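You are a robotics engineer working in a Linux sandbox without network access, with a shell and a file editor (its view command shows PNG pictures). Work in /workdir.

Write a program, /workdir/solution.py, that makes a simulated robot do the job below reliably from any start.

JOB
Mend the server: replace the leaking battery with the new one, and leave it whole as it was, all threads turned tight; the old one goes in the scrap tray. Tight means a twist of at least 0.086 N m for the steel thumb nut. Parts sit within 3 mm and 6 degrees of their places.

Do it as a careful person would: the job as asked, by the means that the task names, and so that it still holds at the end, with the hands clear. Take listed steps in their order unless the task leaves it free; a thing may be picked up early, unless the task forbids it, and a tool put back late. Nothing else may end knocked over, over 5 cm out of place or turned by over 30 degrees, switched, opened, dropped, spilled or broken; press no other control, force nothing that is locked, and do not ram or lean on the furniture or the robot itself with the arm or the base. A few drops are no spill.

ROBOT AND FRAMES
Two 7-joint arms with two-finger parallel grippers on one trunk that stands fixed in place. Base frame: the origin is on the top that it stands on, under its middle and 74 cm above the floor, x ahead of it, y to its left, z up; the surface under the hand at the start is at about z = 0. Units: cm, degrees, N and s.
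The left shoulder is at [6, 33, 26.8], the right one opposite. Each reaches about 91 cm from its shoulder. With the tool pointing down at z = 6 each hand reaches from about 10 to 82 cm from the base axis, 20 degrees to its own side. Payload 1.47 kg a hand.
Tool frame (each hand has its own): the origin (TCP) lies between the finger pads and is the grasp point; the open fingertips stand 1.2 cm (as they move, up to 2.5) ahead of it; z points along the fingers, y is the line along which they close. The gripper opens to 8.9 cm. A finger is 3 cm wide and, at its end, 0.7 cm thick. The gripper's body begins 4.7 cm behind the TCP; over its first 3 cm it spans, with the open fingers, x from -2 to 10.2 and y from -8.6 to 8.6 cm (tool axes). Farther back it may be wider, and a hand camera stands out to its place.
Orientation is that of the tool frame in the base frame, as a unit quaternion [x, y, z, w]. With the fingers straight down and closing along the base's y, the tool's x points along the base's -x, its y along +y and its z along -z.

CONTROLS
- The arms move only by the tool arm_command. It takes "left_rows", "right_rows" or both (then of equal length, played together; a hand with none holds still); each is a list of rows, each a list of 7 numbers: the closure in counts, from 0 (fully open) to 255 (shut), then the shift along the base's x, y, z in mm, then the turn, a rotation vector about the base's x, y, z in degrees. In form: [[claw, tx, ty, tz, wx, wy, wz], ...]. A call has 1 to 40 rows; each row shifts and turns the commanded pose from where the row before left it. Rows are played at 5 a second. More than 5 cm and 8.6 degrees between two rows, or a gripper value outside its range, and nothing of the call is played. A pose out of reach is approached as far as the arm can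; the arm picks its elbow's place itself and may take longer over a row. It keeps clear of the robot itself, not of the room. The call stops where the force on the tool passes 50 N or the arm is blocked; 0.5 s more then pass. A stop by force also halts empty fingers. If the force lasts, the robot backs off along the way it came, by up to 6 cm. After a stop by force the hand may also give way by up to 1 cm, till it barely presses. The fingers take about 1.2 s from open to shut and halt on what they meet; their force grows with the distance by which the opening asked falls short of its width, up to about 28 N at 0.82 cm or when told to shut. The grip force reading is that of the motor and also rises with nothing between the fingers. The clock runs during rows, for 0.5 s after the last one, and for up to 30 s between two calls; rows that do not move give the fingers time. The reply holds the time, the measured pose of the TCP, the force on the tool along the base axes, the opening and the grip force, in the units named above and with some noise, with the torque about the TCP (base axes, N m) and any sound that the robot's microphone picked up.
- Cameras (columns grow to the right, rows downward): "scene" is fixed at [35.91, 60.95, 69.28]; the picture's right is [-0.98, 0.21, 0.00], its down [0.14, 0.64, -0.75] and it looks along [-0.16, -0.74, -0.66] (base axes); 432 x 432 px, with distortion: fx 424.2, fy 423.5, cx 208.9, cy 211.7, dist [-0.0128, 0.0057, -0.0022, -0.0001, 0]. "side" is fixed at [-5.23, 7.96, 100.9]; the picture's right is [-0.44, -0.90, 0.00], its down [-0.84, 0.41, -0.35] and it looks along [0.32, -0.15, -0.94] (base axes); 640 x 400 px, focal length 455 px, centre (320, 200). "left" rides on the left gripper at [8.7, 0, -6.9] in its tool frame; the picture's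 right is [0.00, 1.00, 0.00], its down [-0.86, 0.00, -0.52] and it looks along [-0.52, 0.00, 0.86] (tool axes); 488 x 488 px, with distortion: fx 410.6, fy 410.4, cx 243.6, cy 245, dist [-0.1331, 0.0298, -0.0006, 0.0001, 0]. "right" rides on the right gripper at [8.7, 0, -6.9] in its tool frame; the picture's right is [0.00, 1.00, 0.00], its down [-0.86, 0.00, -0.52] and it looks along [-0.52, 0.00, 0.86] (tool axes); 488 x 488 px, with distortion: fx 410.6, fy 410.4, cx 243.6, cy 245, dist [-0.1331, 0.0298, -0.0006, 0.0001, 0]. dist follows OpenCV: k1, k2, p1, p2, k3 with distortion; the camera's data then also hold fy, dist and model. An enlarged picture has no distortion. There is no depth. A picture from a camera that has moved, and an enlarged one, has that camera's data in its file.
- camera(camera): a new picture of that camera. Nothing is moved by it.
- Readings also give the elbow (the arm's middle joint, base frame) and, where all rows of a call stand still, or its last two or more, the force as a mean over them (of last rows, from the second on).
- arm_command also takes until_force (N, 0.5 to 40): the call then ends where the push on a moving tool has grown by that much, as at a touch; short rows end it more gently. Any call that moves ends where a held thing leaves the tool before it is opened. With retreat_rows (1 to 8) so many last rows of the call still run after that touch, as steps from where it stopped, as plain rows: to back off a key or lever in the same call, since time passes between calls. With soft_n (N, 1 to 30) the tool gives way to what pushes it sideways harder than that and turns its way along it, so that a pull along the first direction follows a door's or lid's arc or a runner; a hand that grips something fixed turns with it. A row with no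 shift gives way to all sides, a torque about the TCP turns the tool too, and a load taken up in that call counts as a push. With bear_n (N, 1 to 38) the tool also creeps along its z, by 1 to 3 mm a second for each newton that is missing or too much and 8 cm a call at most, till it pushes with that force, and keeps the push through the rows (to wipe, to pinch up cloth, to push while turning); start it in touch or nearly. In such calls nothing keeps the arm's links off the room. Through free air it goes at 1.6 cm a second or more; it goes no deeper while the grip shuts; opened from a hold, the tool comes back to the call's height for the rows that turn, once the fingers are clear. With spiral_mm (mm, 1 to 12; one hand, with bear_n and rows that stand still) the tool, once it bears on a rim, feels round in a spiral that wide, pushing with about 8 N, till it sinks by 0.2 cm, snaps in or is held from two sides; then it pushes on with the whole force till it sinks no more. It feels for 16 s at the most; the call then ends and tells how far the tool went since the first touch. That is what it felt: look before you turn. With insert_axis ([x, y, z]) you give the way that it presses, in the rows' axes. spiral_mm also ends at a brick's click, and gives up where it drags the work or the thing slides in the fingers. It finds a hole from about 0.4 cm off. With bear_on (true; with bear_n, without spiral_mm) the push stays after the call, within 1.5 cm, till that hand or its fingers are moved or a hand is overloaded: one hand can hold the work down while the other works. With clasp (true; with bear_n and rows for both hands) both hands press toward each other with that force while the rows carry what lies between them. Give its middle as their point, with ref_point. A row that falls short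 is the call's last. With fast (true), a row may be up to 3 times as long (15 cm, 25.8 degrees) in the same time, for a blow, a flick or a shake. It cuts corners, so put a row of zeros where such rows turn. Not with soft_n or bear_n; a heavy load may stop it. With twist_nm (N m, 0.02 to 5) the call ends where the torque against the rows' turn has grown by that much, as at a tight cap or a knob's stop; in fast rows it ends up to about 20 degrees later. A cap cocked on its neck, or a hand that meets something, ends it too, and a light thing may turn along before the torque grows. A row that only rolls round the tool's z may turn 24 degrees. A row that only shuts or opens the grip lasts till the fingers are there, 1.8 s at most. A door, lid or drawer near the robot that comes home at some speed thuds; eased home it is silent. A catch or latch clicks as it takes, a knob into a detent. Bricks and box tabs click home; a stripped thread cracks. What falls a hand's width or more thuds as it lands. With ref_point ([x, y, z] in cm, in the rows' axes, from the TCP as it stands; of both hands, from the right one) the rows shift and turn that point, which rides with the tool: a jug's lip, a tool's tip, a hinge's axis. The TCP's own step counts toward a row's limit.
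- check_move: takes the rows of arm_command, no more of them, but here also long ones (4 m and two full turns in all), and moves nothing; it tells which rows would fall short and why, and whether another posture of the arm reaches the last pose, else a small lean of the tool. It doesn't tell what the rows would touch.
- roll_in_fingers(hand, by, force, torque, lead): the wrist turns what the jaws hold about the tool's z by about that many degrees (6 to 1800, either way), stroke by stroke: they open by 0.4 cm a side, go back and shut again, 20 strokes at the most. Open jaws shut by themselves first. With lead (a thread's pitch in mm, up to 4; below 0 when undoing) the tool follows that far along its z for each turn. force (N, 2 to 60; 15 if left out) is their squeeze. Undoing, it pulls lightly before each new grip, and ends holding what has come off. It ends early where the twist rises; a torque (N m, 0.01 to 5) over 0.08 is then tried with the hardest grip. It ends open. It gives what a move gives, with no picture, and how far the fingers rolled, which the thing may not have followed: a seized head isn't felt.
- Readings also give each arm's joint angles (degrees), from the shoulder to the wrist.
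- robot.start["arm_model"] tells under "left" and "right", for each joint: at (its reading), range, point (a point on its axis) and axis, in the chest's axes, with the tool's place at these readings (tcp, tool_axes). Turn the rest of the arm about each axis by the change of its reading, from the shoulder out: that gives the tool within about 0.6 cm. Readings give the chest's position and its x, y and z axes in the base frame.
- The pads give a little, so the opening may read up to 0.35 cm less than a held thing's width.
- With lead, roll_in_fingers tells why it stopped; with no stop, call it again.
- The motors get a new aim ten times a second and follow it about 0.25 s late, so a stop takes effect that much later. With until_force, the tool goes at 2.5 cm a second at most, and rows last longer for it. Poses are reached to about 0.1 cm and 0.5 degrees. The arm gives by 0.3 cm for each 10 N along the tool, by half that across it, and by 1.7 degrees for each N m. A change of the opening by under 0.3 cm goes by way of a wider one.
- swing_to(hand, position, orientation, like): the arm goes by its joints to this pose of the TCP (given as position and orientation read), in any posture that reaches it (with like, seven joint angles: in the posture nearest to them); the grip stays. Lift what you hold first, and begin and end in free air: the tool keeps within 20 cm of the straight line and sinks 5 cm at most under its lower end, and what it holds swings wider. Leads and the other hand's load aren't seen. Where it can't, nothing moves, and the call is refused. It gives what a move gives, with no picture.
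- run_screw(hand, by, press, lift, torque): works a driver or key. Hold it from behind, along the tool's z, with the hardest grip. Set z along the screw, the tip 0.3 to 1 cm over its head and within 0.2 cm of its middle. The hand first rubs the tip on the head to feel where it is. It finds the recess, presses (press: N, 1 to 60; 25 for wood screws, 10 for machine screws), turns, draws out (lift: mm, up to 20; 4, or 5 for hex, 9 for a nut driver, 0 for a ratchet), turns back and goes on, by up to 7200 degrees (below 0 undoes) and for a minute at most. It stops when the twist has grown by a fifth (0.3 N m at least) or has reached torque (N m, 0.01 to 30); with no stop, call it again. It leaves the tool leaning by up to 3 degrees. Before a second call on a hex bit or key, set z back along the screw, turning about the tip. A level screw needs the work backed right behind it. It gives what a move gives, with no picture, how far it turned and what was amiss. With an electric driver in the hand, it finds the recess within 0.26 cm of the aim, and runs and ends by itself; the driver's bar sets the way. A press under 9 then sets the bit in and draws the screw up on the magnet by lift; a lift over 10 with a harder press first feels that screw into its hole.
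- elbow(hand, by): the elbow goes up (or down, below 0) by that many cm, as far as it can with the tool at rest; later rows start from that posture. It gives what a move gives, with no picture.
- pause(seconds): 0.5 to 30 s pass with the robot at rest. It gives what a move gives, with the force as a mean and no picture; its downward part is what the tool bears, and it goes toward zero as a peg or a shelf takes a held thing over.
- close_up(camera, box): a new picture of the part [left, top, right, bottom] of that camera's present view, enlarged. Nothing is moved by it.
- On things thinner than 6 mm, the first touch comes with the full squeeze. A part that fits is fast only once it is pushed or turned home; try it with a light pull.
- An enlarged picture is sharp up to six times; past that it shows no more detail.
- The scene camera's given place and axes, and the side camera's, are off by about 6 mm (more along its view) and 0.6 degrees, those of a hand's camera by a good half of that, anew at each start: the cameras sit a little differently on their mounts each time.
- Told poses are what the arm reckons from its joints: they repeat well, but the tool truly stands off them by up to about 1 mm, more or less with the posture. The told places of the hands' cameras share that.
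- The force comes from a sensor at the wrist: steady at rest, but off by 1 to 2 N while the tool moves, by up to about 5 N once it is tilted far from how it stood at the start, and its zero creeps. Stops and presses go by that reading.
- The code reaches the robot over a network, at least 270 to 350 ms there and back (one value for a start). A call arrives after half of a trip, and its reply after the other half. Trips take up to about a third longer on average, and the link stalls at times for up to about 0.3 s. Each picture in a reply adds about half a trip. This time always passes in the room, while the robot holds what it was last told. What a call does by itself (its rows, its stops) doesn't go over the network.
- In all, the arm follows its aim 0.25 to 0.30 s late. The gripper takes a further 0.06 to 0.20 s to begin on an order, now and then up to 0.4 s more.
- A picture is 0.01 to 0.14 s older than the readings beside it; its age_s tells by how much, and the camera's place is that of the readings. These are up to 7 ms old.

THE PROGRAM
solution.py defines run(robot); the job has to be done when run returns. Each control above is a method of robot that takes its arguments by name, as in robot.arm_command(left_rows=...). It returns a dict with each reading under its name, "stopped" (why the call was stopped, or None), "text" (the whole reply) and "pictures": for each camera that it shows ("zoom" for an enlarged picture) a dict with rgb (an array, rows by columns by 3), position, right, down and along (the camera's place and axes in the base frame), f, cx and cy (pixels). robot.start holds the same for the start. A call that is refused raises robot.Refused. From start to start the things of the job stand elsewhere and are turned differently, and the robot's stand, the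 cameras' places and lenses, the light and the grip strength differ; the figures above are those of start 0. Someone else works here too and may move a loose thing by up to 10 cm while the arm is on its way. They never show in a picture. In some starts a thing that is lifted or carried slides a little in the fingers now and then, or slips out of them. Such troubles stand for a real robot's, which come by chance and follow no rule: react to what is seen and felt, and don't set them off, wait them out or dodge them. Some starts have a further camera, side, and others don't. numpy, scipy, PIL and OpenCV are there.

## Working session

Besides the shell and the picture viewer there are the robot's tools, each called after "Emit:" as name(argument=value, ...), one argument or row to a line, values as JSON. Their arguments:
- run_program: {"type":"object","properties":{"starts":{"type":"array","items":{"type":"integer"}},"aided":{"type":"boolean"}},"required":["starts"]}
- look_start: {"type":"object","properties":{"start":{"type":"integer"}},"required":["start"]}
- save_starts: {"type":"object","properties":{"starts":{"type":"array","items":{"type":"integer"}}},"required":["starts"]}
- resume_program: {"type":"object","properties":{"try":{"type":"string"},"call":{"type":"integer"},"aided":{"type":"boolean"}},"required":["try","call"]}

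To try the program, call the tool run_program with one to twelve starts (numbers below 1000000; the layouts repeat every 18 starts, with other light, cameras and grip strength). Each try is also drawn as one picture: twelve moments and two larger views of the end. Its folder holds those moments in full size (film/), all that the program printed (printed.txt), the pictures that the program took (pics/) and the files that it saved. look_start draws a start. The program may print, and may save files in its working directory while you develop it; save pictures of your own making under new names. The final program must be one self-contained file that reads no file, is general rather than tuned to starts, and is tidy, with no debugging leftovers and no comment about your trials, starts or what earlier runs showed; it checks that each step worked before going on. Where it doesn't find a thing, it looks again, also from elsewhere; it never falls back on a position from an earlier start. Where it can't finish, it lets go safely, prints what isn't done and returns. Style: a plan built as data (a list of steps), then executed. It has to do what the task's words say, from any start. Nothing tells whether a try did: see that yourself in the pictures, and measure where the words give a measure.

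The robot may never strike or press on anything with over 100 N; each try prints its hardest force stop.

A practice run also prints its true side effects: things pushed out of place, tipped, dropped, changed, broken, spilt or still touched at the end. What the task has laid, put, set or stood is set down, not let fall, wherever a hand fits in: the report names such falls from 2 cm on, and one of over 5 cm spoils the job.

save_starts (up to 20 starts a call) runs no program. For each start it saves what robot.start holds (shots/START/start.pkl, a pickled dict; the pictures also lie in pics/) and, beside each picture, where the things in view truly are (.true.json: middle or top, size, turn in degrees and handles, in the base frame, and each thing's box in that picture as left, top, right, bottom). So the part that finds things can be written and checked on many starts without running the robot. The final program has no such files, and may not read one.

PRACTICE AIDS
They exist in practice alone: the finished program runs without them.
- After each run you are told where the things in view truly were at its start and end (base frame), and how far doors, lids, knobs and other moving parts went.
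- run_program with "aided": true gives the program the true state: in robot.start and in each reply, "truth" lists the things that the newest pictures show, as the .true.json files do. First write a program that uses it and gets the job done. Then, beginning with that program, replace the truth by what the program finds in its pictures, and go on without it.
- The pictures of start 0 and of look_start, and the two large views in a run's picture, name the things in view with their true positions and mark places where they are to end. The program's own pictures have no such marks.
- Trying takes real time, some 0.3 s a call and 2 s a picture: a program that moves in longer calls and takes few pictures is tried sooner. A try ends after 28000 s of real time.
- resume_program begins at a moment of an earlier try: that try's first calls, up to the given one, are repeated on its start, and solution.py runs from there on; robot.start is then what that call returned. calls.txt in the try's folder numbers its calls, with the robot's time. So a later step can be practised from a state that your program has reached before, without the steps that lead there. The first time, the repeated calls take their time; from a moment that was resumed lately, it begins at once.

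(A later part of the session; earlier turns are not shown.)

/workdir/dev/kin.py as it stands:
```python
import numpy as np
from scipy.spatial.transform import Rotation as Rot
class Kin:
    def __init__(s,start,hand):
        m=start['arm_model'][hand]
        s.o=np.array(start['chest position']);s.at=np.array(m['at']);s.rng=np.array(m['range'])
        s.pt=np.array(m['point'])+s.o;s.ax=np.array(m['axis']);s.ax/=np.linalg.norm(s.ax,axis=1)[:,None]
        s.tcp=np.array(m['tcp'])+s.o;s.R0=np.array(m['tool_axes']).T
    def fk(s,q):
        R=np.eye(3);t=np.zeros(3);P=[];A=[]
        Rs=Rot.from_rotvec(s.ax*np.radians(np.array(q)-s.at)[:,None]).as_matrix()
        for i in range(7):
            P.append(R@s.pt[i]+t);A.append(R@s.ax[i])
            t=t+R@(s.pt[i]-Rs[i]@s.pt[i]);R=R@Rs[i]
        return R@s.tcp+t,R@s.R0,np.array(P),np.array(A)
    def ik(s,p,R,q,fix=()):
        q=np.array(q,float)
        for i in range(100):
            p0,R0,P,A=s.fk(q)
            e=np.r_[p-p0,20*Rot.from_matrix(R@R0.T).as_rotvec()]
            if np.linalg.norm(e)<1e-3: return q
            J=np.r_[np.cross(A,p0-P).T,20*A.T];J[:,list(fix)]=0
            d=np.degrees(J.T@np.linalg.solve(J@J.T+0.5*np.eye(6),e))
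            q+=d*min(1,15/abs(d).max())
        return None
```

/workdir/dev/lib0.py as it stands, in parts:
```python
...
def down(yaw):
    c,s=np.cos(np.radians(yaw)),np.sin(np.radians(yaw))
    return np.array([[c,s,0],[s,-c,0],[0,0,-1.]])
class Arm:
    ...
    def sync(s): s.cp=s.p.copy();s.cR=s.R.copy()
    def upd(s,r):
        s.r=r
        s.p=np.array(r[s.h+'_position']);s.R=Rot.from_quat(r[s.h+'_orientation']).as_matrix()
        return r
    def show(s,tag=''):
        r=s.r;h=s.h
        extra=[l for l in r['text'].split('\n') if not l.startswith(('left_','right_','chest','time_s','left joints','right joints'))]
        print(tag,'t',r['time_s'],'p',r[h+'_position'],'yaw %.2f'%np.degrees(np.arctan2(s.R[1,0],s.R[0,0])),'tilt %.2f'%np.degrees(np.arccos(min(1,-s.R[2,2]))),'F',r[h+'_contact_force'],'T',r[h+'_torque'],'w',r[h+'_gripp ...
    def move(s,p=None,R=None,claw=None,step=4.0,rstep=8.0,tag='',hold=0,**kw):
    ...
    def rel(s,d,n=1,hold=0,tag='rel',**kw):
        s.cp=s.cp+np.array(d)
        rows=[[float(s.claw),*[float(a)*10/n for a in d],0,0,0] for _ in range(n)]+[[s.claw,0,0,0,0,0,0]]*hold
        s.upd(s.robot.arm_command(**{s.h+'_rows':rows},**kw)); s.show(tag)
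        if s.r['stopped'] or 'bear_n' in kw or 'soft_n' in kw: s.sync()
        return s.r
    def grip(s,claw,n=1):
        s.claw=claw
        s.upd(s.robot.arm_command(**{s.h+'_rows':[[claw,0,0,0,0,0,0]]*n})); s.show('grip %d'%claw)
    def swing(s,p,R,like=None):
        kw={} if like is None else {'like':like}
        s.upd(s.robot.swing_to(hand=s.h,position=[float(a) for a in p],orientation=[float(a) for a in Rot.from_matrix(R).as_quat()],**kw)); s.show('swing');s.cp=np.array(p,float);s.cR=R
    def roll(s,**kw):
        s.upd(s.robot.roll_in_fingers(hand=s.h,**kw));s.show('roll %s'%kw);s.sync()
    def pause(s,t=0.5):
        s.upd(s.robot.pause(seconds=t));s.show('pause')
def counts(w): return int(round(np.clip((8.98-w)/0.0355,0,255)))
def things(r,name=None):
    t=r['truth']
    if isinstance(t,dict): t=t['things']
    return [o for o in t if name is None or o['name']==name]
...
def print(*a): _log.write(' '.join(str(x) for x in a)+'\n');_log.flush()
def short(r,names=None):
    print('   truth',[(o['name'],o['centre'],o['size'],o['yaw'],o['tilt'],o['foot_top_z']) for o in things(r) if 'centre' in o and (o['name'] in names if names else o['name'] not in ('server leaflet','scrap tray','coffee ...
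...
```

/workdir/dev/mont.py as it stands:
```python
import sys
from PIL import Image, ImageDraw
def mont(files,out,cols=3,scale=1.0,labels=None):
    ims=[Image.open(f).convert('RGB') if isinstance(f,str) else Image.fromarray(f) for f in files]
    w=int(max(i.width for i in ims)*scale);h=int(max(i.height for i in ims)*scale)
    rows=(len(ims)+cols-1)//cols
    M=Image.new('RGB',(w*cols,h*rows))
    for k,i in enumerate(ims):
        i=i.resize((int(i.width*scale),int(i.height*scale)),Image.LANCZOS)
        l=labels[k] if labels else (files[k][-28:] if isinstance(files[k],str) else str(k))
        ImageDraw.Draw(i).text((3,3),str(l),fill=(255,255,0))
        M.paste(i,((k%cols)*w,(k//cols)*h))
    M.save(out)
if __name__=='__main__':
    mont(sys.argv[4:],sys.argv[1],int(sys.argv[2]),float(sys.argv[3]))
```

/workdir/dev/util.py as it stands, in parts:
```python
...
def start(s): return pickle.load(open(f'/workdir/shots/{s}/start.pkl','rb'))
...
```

View /workdir/view/cover.png

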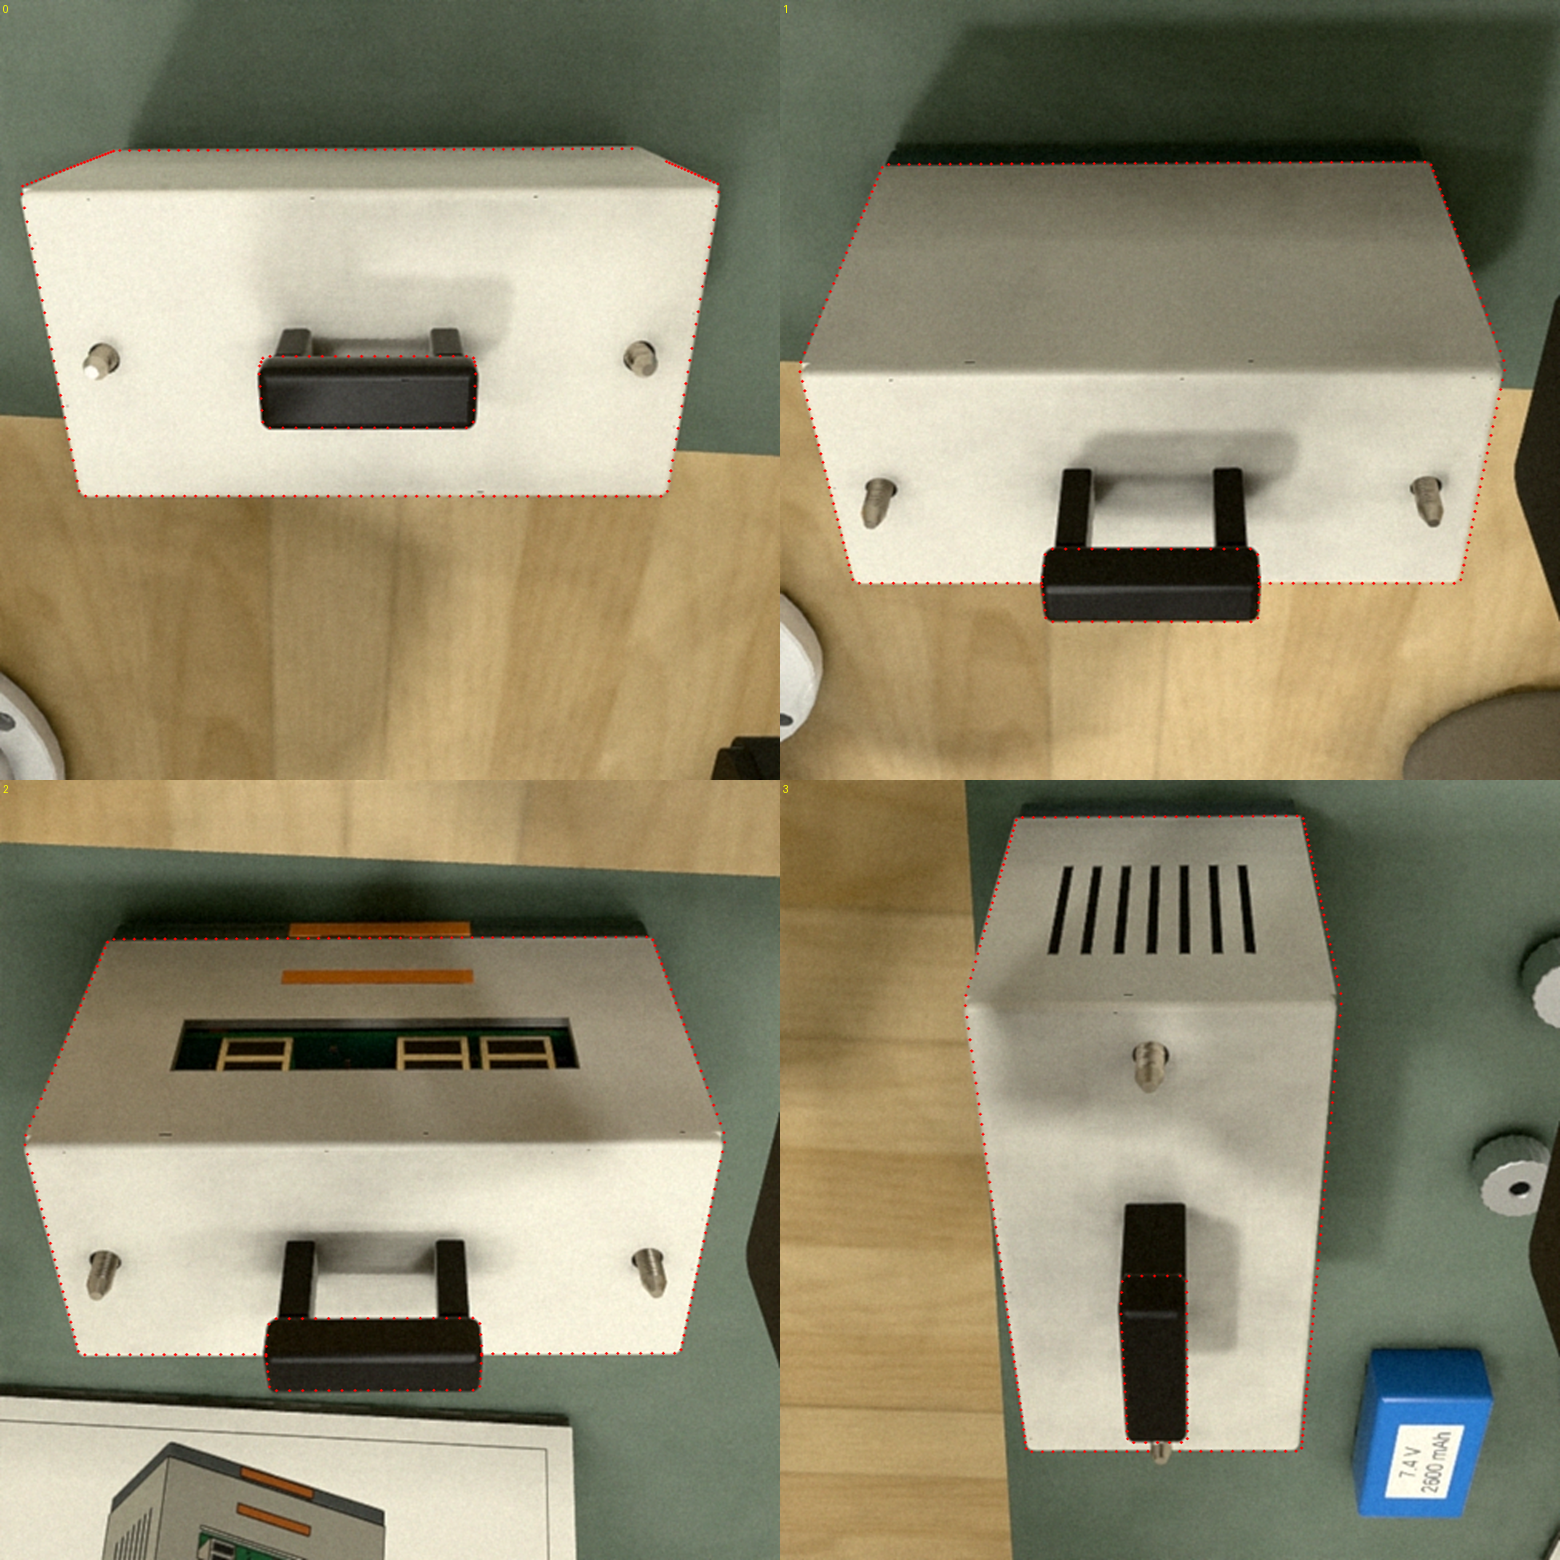

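View /workdir/view/base.png

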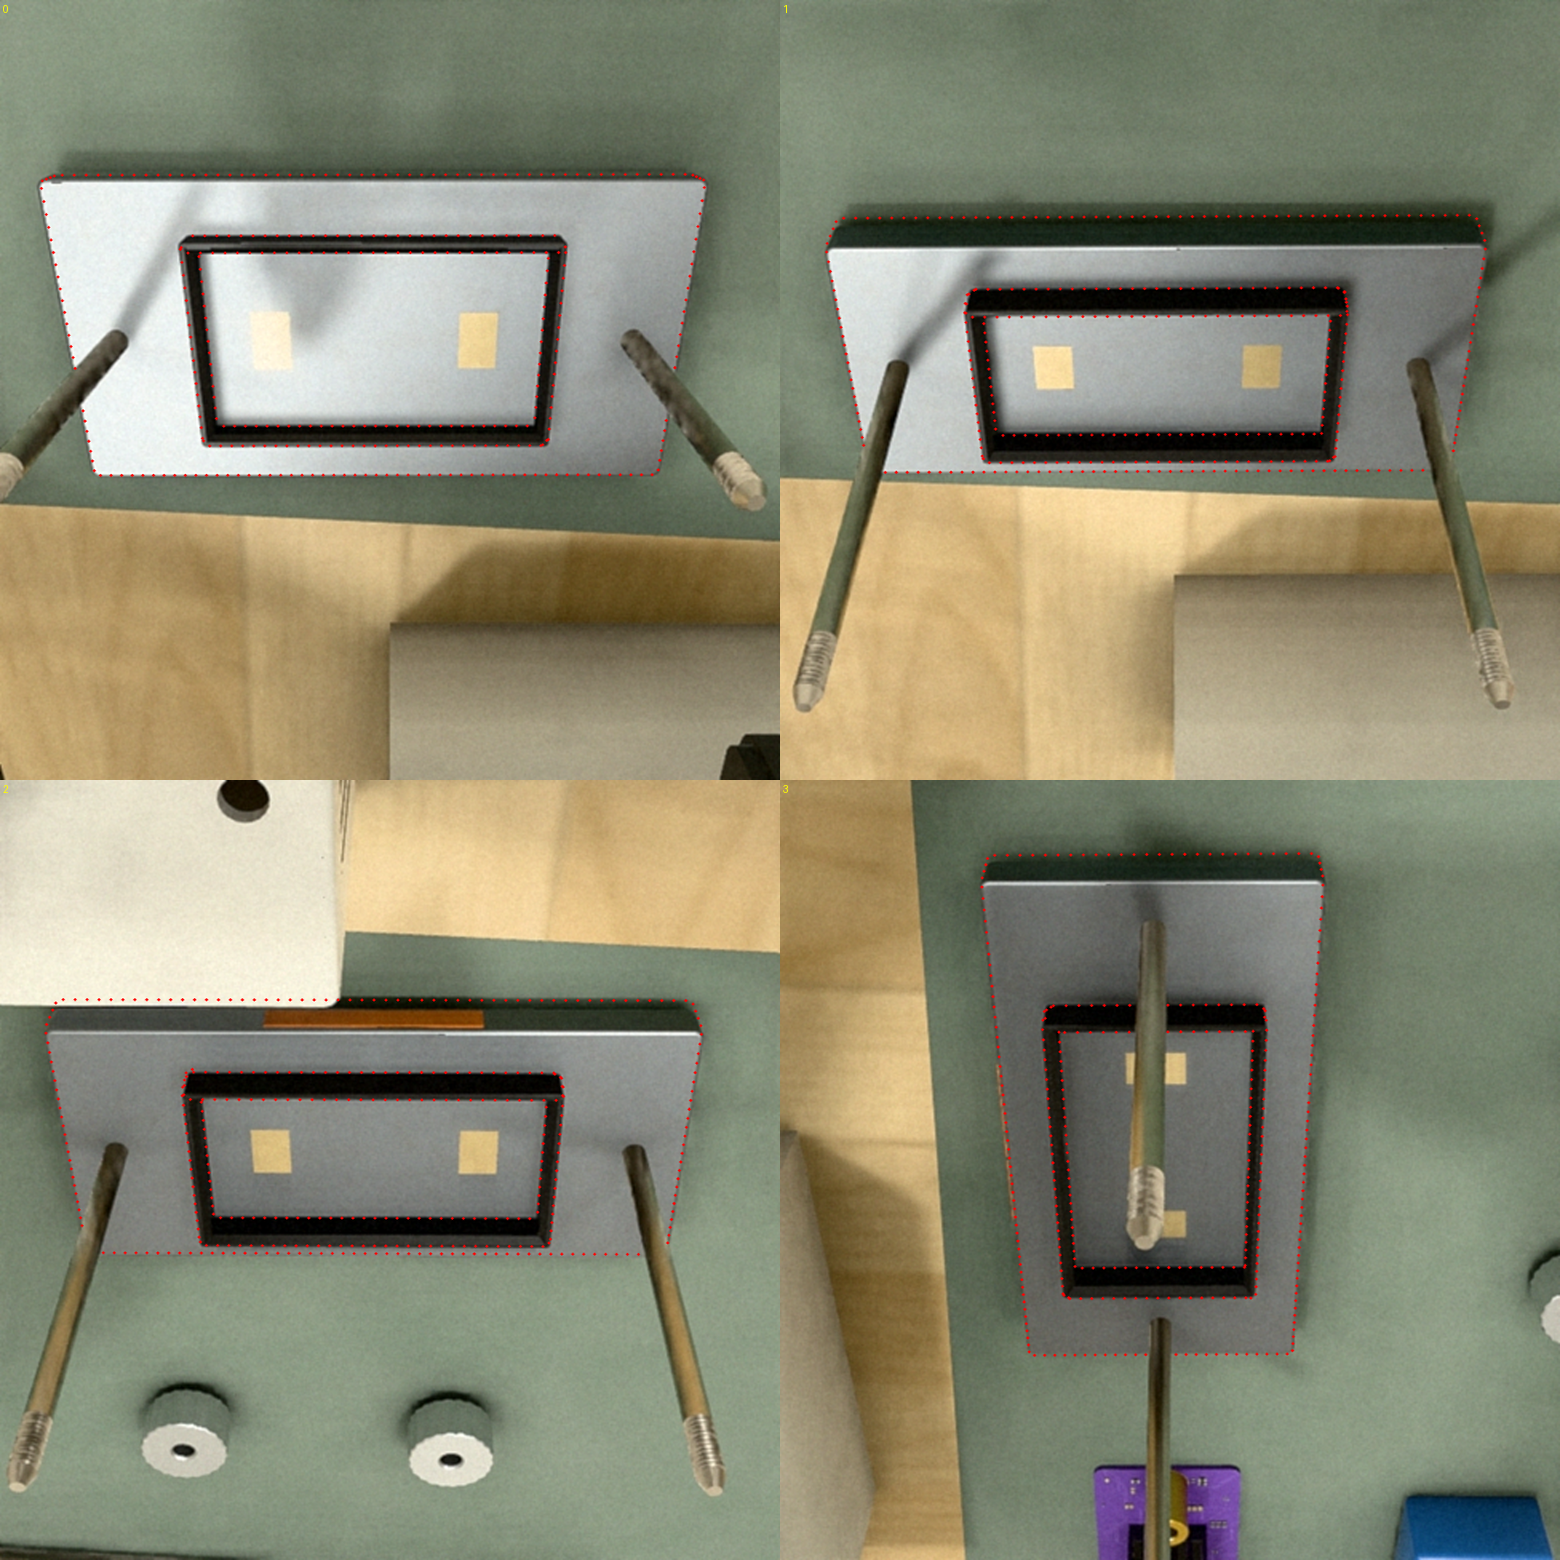

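```bash
cd /workdir/dev; grep -l "288\|24" e*.py; cat e4.py; python - <<'EOF'
from util import *
from kin import *
np.set_printoptions(precision=2,suppress=True,linewidth=200)
s=start(14)
for h in ('left','right'):
    K=Kin(s,h);print(K.rng.T, s[h+'_joint angles'], s[h+'_position'])
    for q in ([0,-5,0,50,0,40,0],[0,0,0,90,0,90,0],[0,0,0,90,0,90,90],[0,0,0,90,0,90,180]):
        p,R,P,A=K.fk(q);print(q,p,R[:,0],R[:,2],P[3],P[5])
for k in range(18):
    s=start(k);print(k,{c:np.round(p['position']) for c,p in s['pictures'].items() if c in('scene','side')},np.round(s['left_position']),np.round(s['right_position']),np.round(s['right_joint angles']))
EOF
```

```text
e3.py
e4.py
e5.py
e6.py
def run(robot):
    t0=time.time()
    L=Arm(robot,'left');A=Arm(robot,'right')
    nuts=[np.array(o['centre']) for o in things(robot.start,'steel thumb nut')]
    base=things(robot.start,'server cover')[0]
    c=np.array(base['centre']);yaw=base['yaw']+180
    L.move([20,60,40],down(-120))
    op=counts(3.0)
    def call(rows,tag,**kw):
        A.upd(robot.arm_command(right_rows=rows,**kw));A.show(tag)
        for r in rows:
            A.cp=A.cp+np.array(r[1:4])/10;A.cR=Rot.from_rotvec(r[4:],degrees=True).as_matrix()@A.cR;A.claw=r[0]
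    for n,spot in zip(nuts,([35,18],[35,11])):
        head=np.degrees(np.arctan2(n[1]+33,n[0]-6))
        A.move([n[0],n[1],18],down(head),claw=counts(3.2))
        call([[A.claw,0,0,0,0,0,-24]]*6,'pre')
        A.move([n[0],n[1],10.6],step=1,hold=1)
        for i in range(11):
            call([[255,0,0,0.64,0,0,0]]+[[255,0,0,0,0,0,0]]*3+[[255,0,0,0,0,0,24]]*12,'turn%d'%i)
            if i>=6:
                z=A.cp[2]
                A.rel([0,0,0.6],n=8,until_force=2.5)
                if not A.r['stopped']: break
                A.move([n[0],n[1],z],down(head+144))
            call([[op,0,0,0,0,0,0]]+[[op,0,0,0,0,0,-24]]*12,'back')
        A.rel([0,0,5],n=2)
        call([[255,0,0,0,0,0,-24]]*6,'pre')
        short(robot.camera(camera='right'))
        robot.close_up(camera='right',box=[164,230,324,390])
        A.move([*spot,16],down(head));A.move([*spot,3.5]);A.rel([0,0,-1.5],n=10,until_force=2)
        A.grip(counts(3.2));A.move([*spot,8])
        short(robot.camera(camera='right'))
        A.move([*spot,18])
    A.move([c[0],c[1],20],down(yaw))
    short(robot.camera(camera='right'))
    print('wall',time.time()-t0)
[[-175. -116. -175.   -3. -175.  -95. -175.]
 [ 175.  118.  175.  181.  175.  178.  175.]] [56.3, -43.6, -30.6, 123.0, -20.6, 95.9, -149.1] [35.34, 29.88, 37.21]
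[0, -5, 0, 50, 0, 40, 0] [51.35 32.99 95.87] [-0.09 -0.    1.  ] [ 1.   -0.    0.09] [ 8.69 32.99 56.46] [27.43 32.99 86.16]
[0, 0, 0, 90, 0, 90, 0] [53.1  32.99 39.18] [ 1. -0.  0.] [ 0.  0. -1.] [11.26 32.99 56.11] [45.51 32.98 63.87]
[0, 0, 0, 90, 0, 90, 90] [53.11 32.98 39.18] [0. 1. 0.] [ 0.  0. -1.] [11.26 32.99 56.11] [45.51 32.98 63.87]
[0, 0, 0, 90, 0, 90, 180] [53.12 32.98 39.18] [-1.  0. -0.] [ 0.  0. -1.] [11.26 32.99 56.11] [45.51 32.98 63.87]
[[-175. -116. -175.   -3. -175.  -95. -175.]
 [ 175.  118.  175.  181.  175.  178.  175.]] [27.8, 8.8, 12.0, 80.2, -1.9, 91.1, -140.4] [46.26, -1.21, 38.75]
[0, -5, 0, 50, 0, 40, 0] [ 51.35 -33.01  95.87] [-0.09 -0.    1.  ] [1.   0.   0.09] [  8.69 -33.01  56.46] [ 27.43 -33.01  86.16]
[0, 0, 0, 90, 0, 90, 0] [ 53.1  -33.01  39.19] [ 1.  0. -0.] [-0.  0. -1.] [ 11.26 -33.01  56.12] [ 45.52 -33.01  63.86]
[0, 0, 0, 90, 0, 90, 90] [ 53.1  -33.    39.19] [ 0. -1. -0.] [-0.  0. -1.] [ 11.26 -33.01  56.12] [ 45.52 -33.01  63.86]
[0, 0, 0, 90, 0, 90, 180] [ 53.11 -33.    39.19] [-1. -0.  0.] [-0.  0. -1.] [ 11.26 -33.01  56.12] [ 45.52 -33.01  63.86]
0 {'scene': array([36., 61., 69.]), 'side': array([ -5.,   8., 101.])} [32.  4. 39.] [ 34. -32.  38.] [  69.  -54.  -34.  122.  -28.  104. -141.]
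1 {'scene': array([-24., -30.,  80.]), 'side': array([-20.,  88.,  49.])} [37. 52. 32.] [39.  2. 37.] [  42.    2.    4.   91.   -0.   87. -133.]
2 {'scene': array([55., 94., 81.]), 'side': array([-7., 14., 97.])} [35. 30. 37.] [32. -3. 36.] [  44.  -16.    5.  110.    1.   85. -132.]
3 {'scene': array([-14.,  39.,  78.]), 'side': array([-20., 101.,  51.])} [36. 29. 33.] [46. -1. 32.] [  26.    7.   13.   94.   -2.   80. -141.]
4 {'scene': array([-0., 23., 80.]), 'side': array([36., 83., 47.])} [39. -6. 29.] [ 35. -54.  33.] [-51. -25.  12. 124.   5.  81. 139.]
5 {'scene': array([63., 45., 93.]), 'side': array([-16.,   8., 103.])} [39. 44. 32.] [39.  4. 36.] [  44.    4.    5.   91.   -0.   85. -132.]
6 {'scene': array([-34.,  52., 102.]), 'side': array([30., 68., 51.])} [31. 24. 39.] [46. -2. 29.] [  25.    6.   13.  101.   -1.   74. -141.]
7 {'scene': array([ -9., -34.,  91.]), 'side': array([57., 93., 43.])} [39. 51. 32.] [39.  3. 35.] [  43.    3.    5.   93.   -0.   84. -132.]
8 {'scene': array([-28.,  50., 101.]), 'side': array([  1., -15., 101.])} [49.  1. 34.] [ 37. -46.  34.] [-53. -31.  23. 125.  12.  84. 146.]
9 {'scene': array([-26., -27.,  82.]), 'side': array([-3., 87., 51.])} [31. 43. 39.] [39.  3. 30.] [  43.    2.    4.  103.   -0.   75. -132.]
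10 {'scene': array([-0., 22., 82.]), 'side': array([55., 47., 41.])} [39. -6. 34.] [ 38. -52.  30.] [-58. -23.  23. 125.   9.  77. 141.]
11 {'scene': array([-29., -71.,  80.]), 'side': array([42., 45., 32.])} [32. -3. 38.] [  7. -73.  35.] [-88. -15.  -1. 113.  -0.  82.  91.]
12 {'scene': array([-10.,  39.,  73.]), 'side': array([28., 94., 41.])} [46. -1. 28.] [ 35. -53.  32.] [-55. -25.  16. 124.   7.  80. 139.]
13 {'scene': array([25., 98., 74.]), 'side': array([-14., 144.,  43.])} [39. 25. 35.] [49. -9. 36.] [  14.    3.   16.   92.   -1.   85. -150.]
14 {'scene': array([-9., 46., 79.]), 'side': array([ -7., 109.,  48.])} [35. 30. 37.] [46. -1. 39.] [  28.    9.   12.   80.   -2.   91. -140.]
15 {'scene': array([-18.,  36.,  62.]), 'side': array([ 43.,  -8., 100.])} [46. -2. 33.] [ 36. -53.  33.] [-54. -24.  17. 123.   7.  80. 140.]
16 {'scene': array([-19., -42.,  82.]), 'side': array([61., 57., 32.])} [38. 10. 32.] [ 32. -23.  37.] [  62.  -43.  -24.  125.  -16.   95. -138.]
17 {'scene': array([55., 64., 86.]), 'side': array([14., 97., 52.])} [37. 52. 36.] [32.  5. 38.] [  51.   -4.    4.   96.    0.   87. -125.]
```

```bash
cd /workdir/dev; cat > e8.py <<'EOF'
def run(robot):
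    L=Arm(robot,'left');A=Arm(robot,'right')
    nuts=[np.array(o['centre']) for o in things(robot.start,'steel thumb nut')]
    q=[0,-5,0,50,0,40,0]
    p,R,_,_=Kin(robot.start,'left').fk(q)
    L.swing(p,R,q)
    robot.camera(camera='scene')
    op=counts(3.0)
    def call(rows,tag,**kw):
        A.upd(robot.arm_command(right_rows=rows,**kw));A.show(tag)
        for r in rows:
            A.cp=A.cp+np.array(r[1:4])/10;A.cR=Rot.from_rotvec(r[4:],degrees=True).as_matrix()@A.cR;A.claw=r[0]
        if A.r['stopped']: A.sync();print(A.r['stopped'])
    for k,n in enumerate(nuts):
        head=np.degrees(np.arctan2(n[1]+33,n[0]-6))
        A.move([n[0],n[1],18],down(head),claw=counts(3.2))
        r=robot.camera(camera='right');short(r)
        n=min([np.array(o['centre']) for o in things(r,'steel thumb nut')],key=lambda m:np.linalg.norm(m-n))
        call([[A.claw,0,0,0,0,0,-24]]*6,'pre')
        A.move([n[0],n[1],10.6],step=1,hold=1)
        for i in range(11):
            if i==0:
                A.grip(255,3)
                for j in range(8): call([[255,0,0,0,0,0,3]],'break')
                call([[255,0,0,0,0,0,24]]*11,'turn')
            else: call([[255,0,0,0.64,0,0,0]]+[[255,0,0,0,0,0,0]]*3+[[255,0,0,0,0,0,24]]*12,'turn%d'%i)
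            if i>=7:
                z=A.cp[2]
                A.rel([0,0,0.6],n=8,until_force=2.5)
                if not A.r['stopped']: break
                A.move([n[0],n[1],z],down(head+144))
            call([[op,0,0,0,0,0,0]]+[[op,0,0,0,0,0,-24]]*12,'back')
        A.rel([0,0,1.5],n=2)
        A.move([n[0]+0.15*k,n[1],12],hold=2)
        short(robot.camera(camera='right'))
        A.rel([0,0,-1.5],n=20,until_force=2.5,tag='down')
        A.pause()
        short(robot.camera(camera='right'))
        for i in range(12):
            if i: call([[255,0,0,0,0,0,0]],'shut')
            call([[255,0,0,-0.64,0,0,0]]+[[255,0,0,0,0,0,-24]]*12,'tight%d'%i,twist_nm=0.05)
            if A.r['stopped']: break
            call([[op,0,0,0,0,0,0]]+[[op,0,0,0,0,0,24]]*12,'back')
            if i%2==0: short(robot.camera(camera='right'))
        A.pause()
        short(robot.camera(camera='right'))
        A.grip(op);A.move(R=down(head),rstep=8);A.pause()
        if k==0:
            A.grip(255);A.pause();t0=A.r['right_torque'][2]
            for j in range(30):
                call([[255,0,0,0,0,0,-3]],'fine')
                if abs(A.r['right_torque'][2]-t0)>0.2: break
            A.grip(op)
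        else:
            A.roll(by=120,torque=0.12,lead=0.8)
            A.claw=op
        short(robot.camera(camera='right'))
        A.move([n[0],n[1],18])
EOF
cat lib0.py kin.py e8.py > ../solution.py
```

```text
(no output)
```

Emit:
run_program(
  starts=[14,2],
  aided=true,
)

```text
start 14: the program ran to its end; ended at 373 s after 152 calls; force stops 0; side effects: none; picture: runs/014_start14/film.png
truly, at the start (base frame, cm): server base middle [24.8, 15.7, 4.4], turned -86.0 degrees; new battery middle [34.3, -1.2, 1.0], turned 92.0 degrees; main board middle [24.8, 15.7, 4.9], turned -86.0 degrees; server cover middle [24.8, 15.7, 5.7], turned -86.0 degrees; steel thumb nut middle [24.5, 21.2, 8.5], turned -86.0 degrees; steel thumb nut middle [25.2, 10.2, 8.5], turned -86.0 degrees; scrap tray top [24.1, -24.8, 0.3], turned -27.0 degrees; server leaflet middle [51.0, 1.6, 13.3], turned -92.0 degrees; coffee mug middle [47.1, 47.0, 4.8], turned 168.0 degrees
truly, at the end (base frame, cm): server base middle [24.9, 15.6, 4.4], turned -86.0 degrees; new battery middle [34.3, -1.2, 1.0], turned 92.0 degrees; main board middle [24.9, 15.6, 4.9], turned -86.0 degrees; server cover middle [24.9, 15.6, 5.7], turned -86.0 degrees; steel thumb nut middle [24.6, 21.1, 8.5], turned 25.0 degrees; steel thumb nut middle [25.3, 10.2, 8.5], turned 29.0 degrees; scrap tray top [24.1, -24.8, 0.3], turned -27.0 degrees; server leaflet middle [51.0, 1.6, 13.3], turned -92.0 degrees; scrap tray middle [24.1, -24.8, 1.5], turned -27.0 degrees

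start 2: the program ran to its end; ended at 332 s after 147 calls; force stops 0; side effects: none; picture: runs/014_start2/film.png
truly, at the start (base frame, cm): server base middle [17.4, 11.0, 4.4], turned -142.0 degrees; new battery middle [30.2, 9.6, 1.0], turned -100.0 degrees; main board middle [17.4, 11.0, 4.9], turned -142.0 degrees; server cover middle [17.4, 11.0, 5.7], turned -142.0 degrees; steel thumb nut middle [21.8, 14.4, 8.5], turned -142.0 degrees; steel thumb nut middle [13.1, 7.6, 8.5], turned -142.0 degrees; scrap tray top [21.4, -26.1, 0.3], turned 31.0 degrees; server leaflet middle [56.4, -4.8, 13.3], turned -83.0 degrees; coffee mug middle [47.1, 47.0, 4.8], turned 168.0 degrees; scrap tray middle [21.4, -26.1, 1.5], turned 31.0 degrees
truly, at the end (base frame, cm): server base middle [17.4, 11.1, 4.4], turned -143.0 degrees; new battery middle [30.2, 9.6, 1.0], turned -100.0 degrees; main board middle [17.4, 11.1, 4.9], turned -143.0 degrees; server cover middle [17.4, 11.1, 5.7], turned -143.0 degrees; steel thumb nut middle [21.8, 14.4, 8.9], turned 0.0 degrees; steel thumb nut middle [13.0, 7.8, 8.5], turned -26.0 degrees; scrap tray top [21.4, -26.1, 0.3], turned 31.0 degrees; scrap tray middle [21.4, -26.1, 1.5], turned 31.0 degrees
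```

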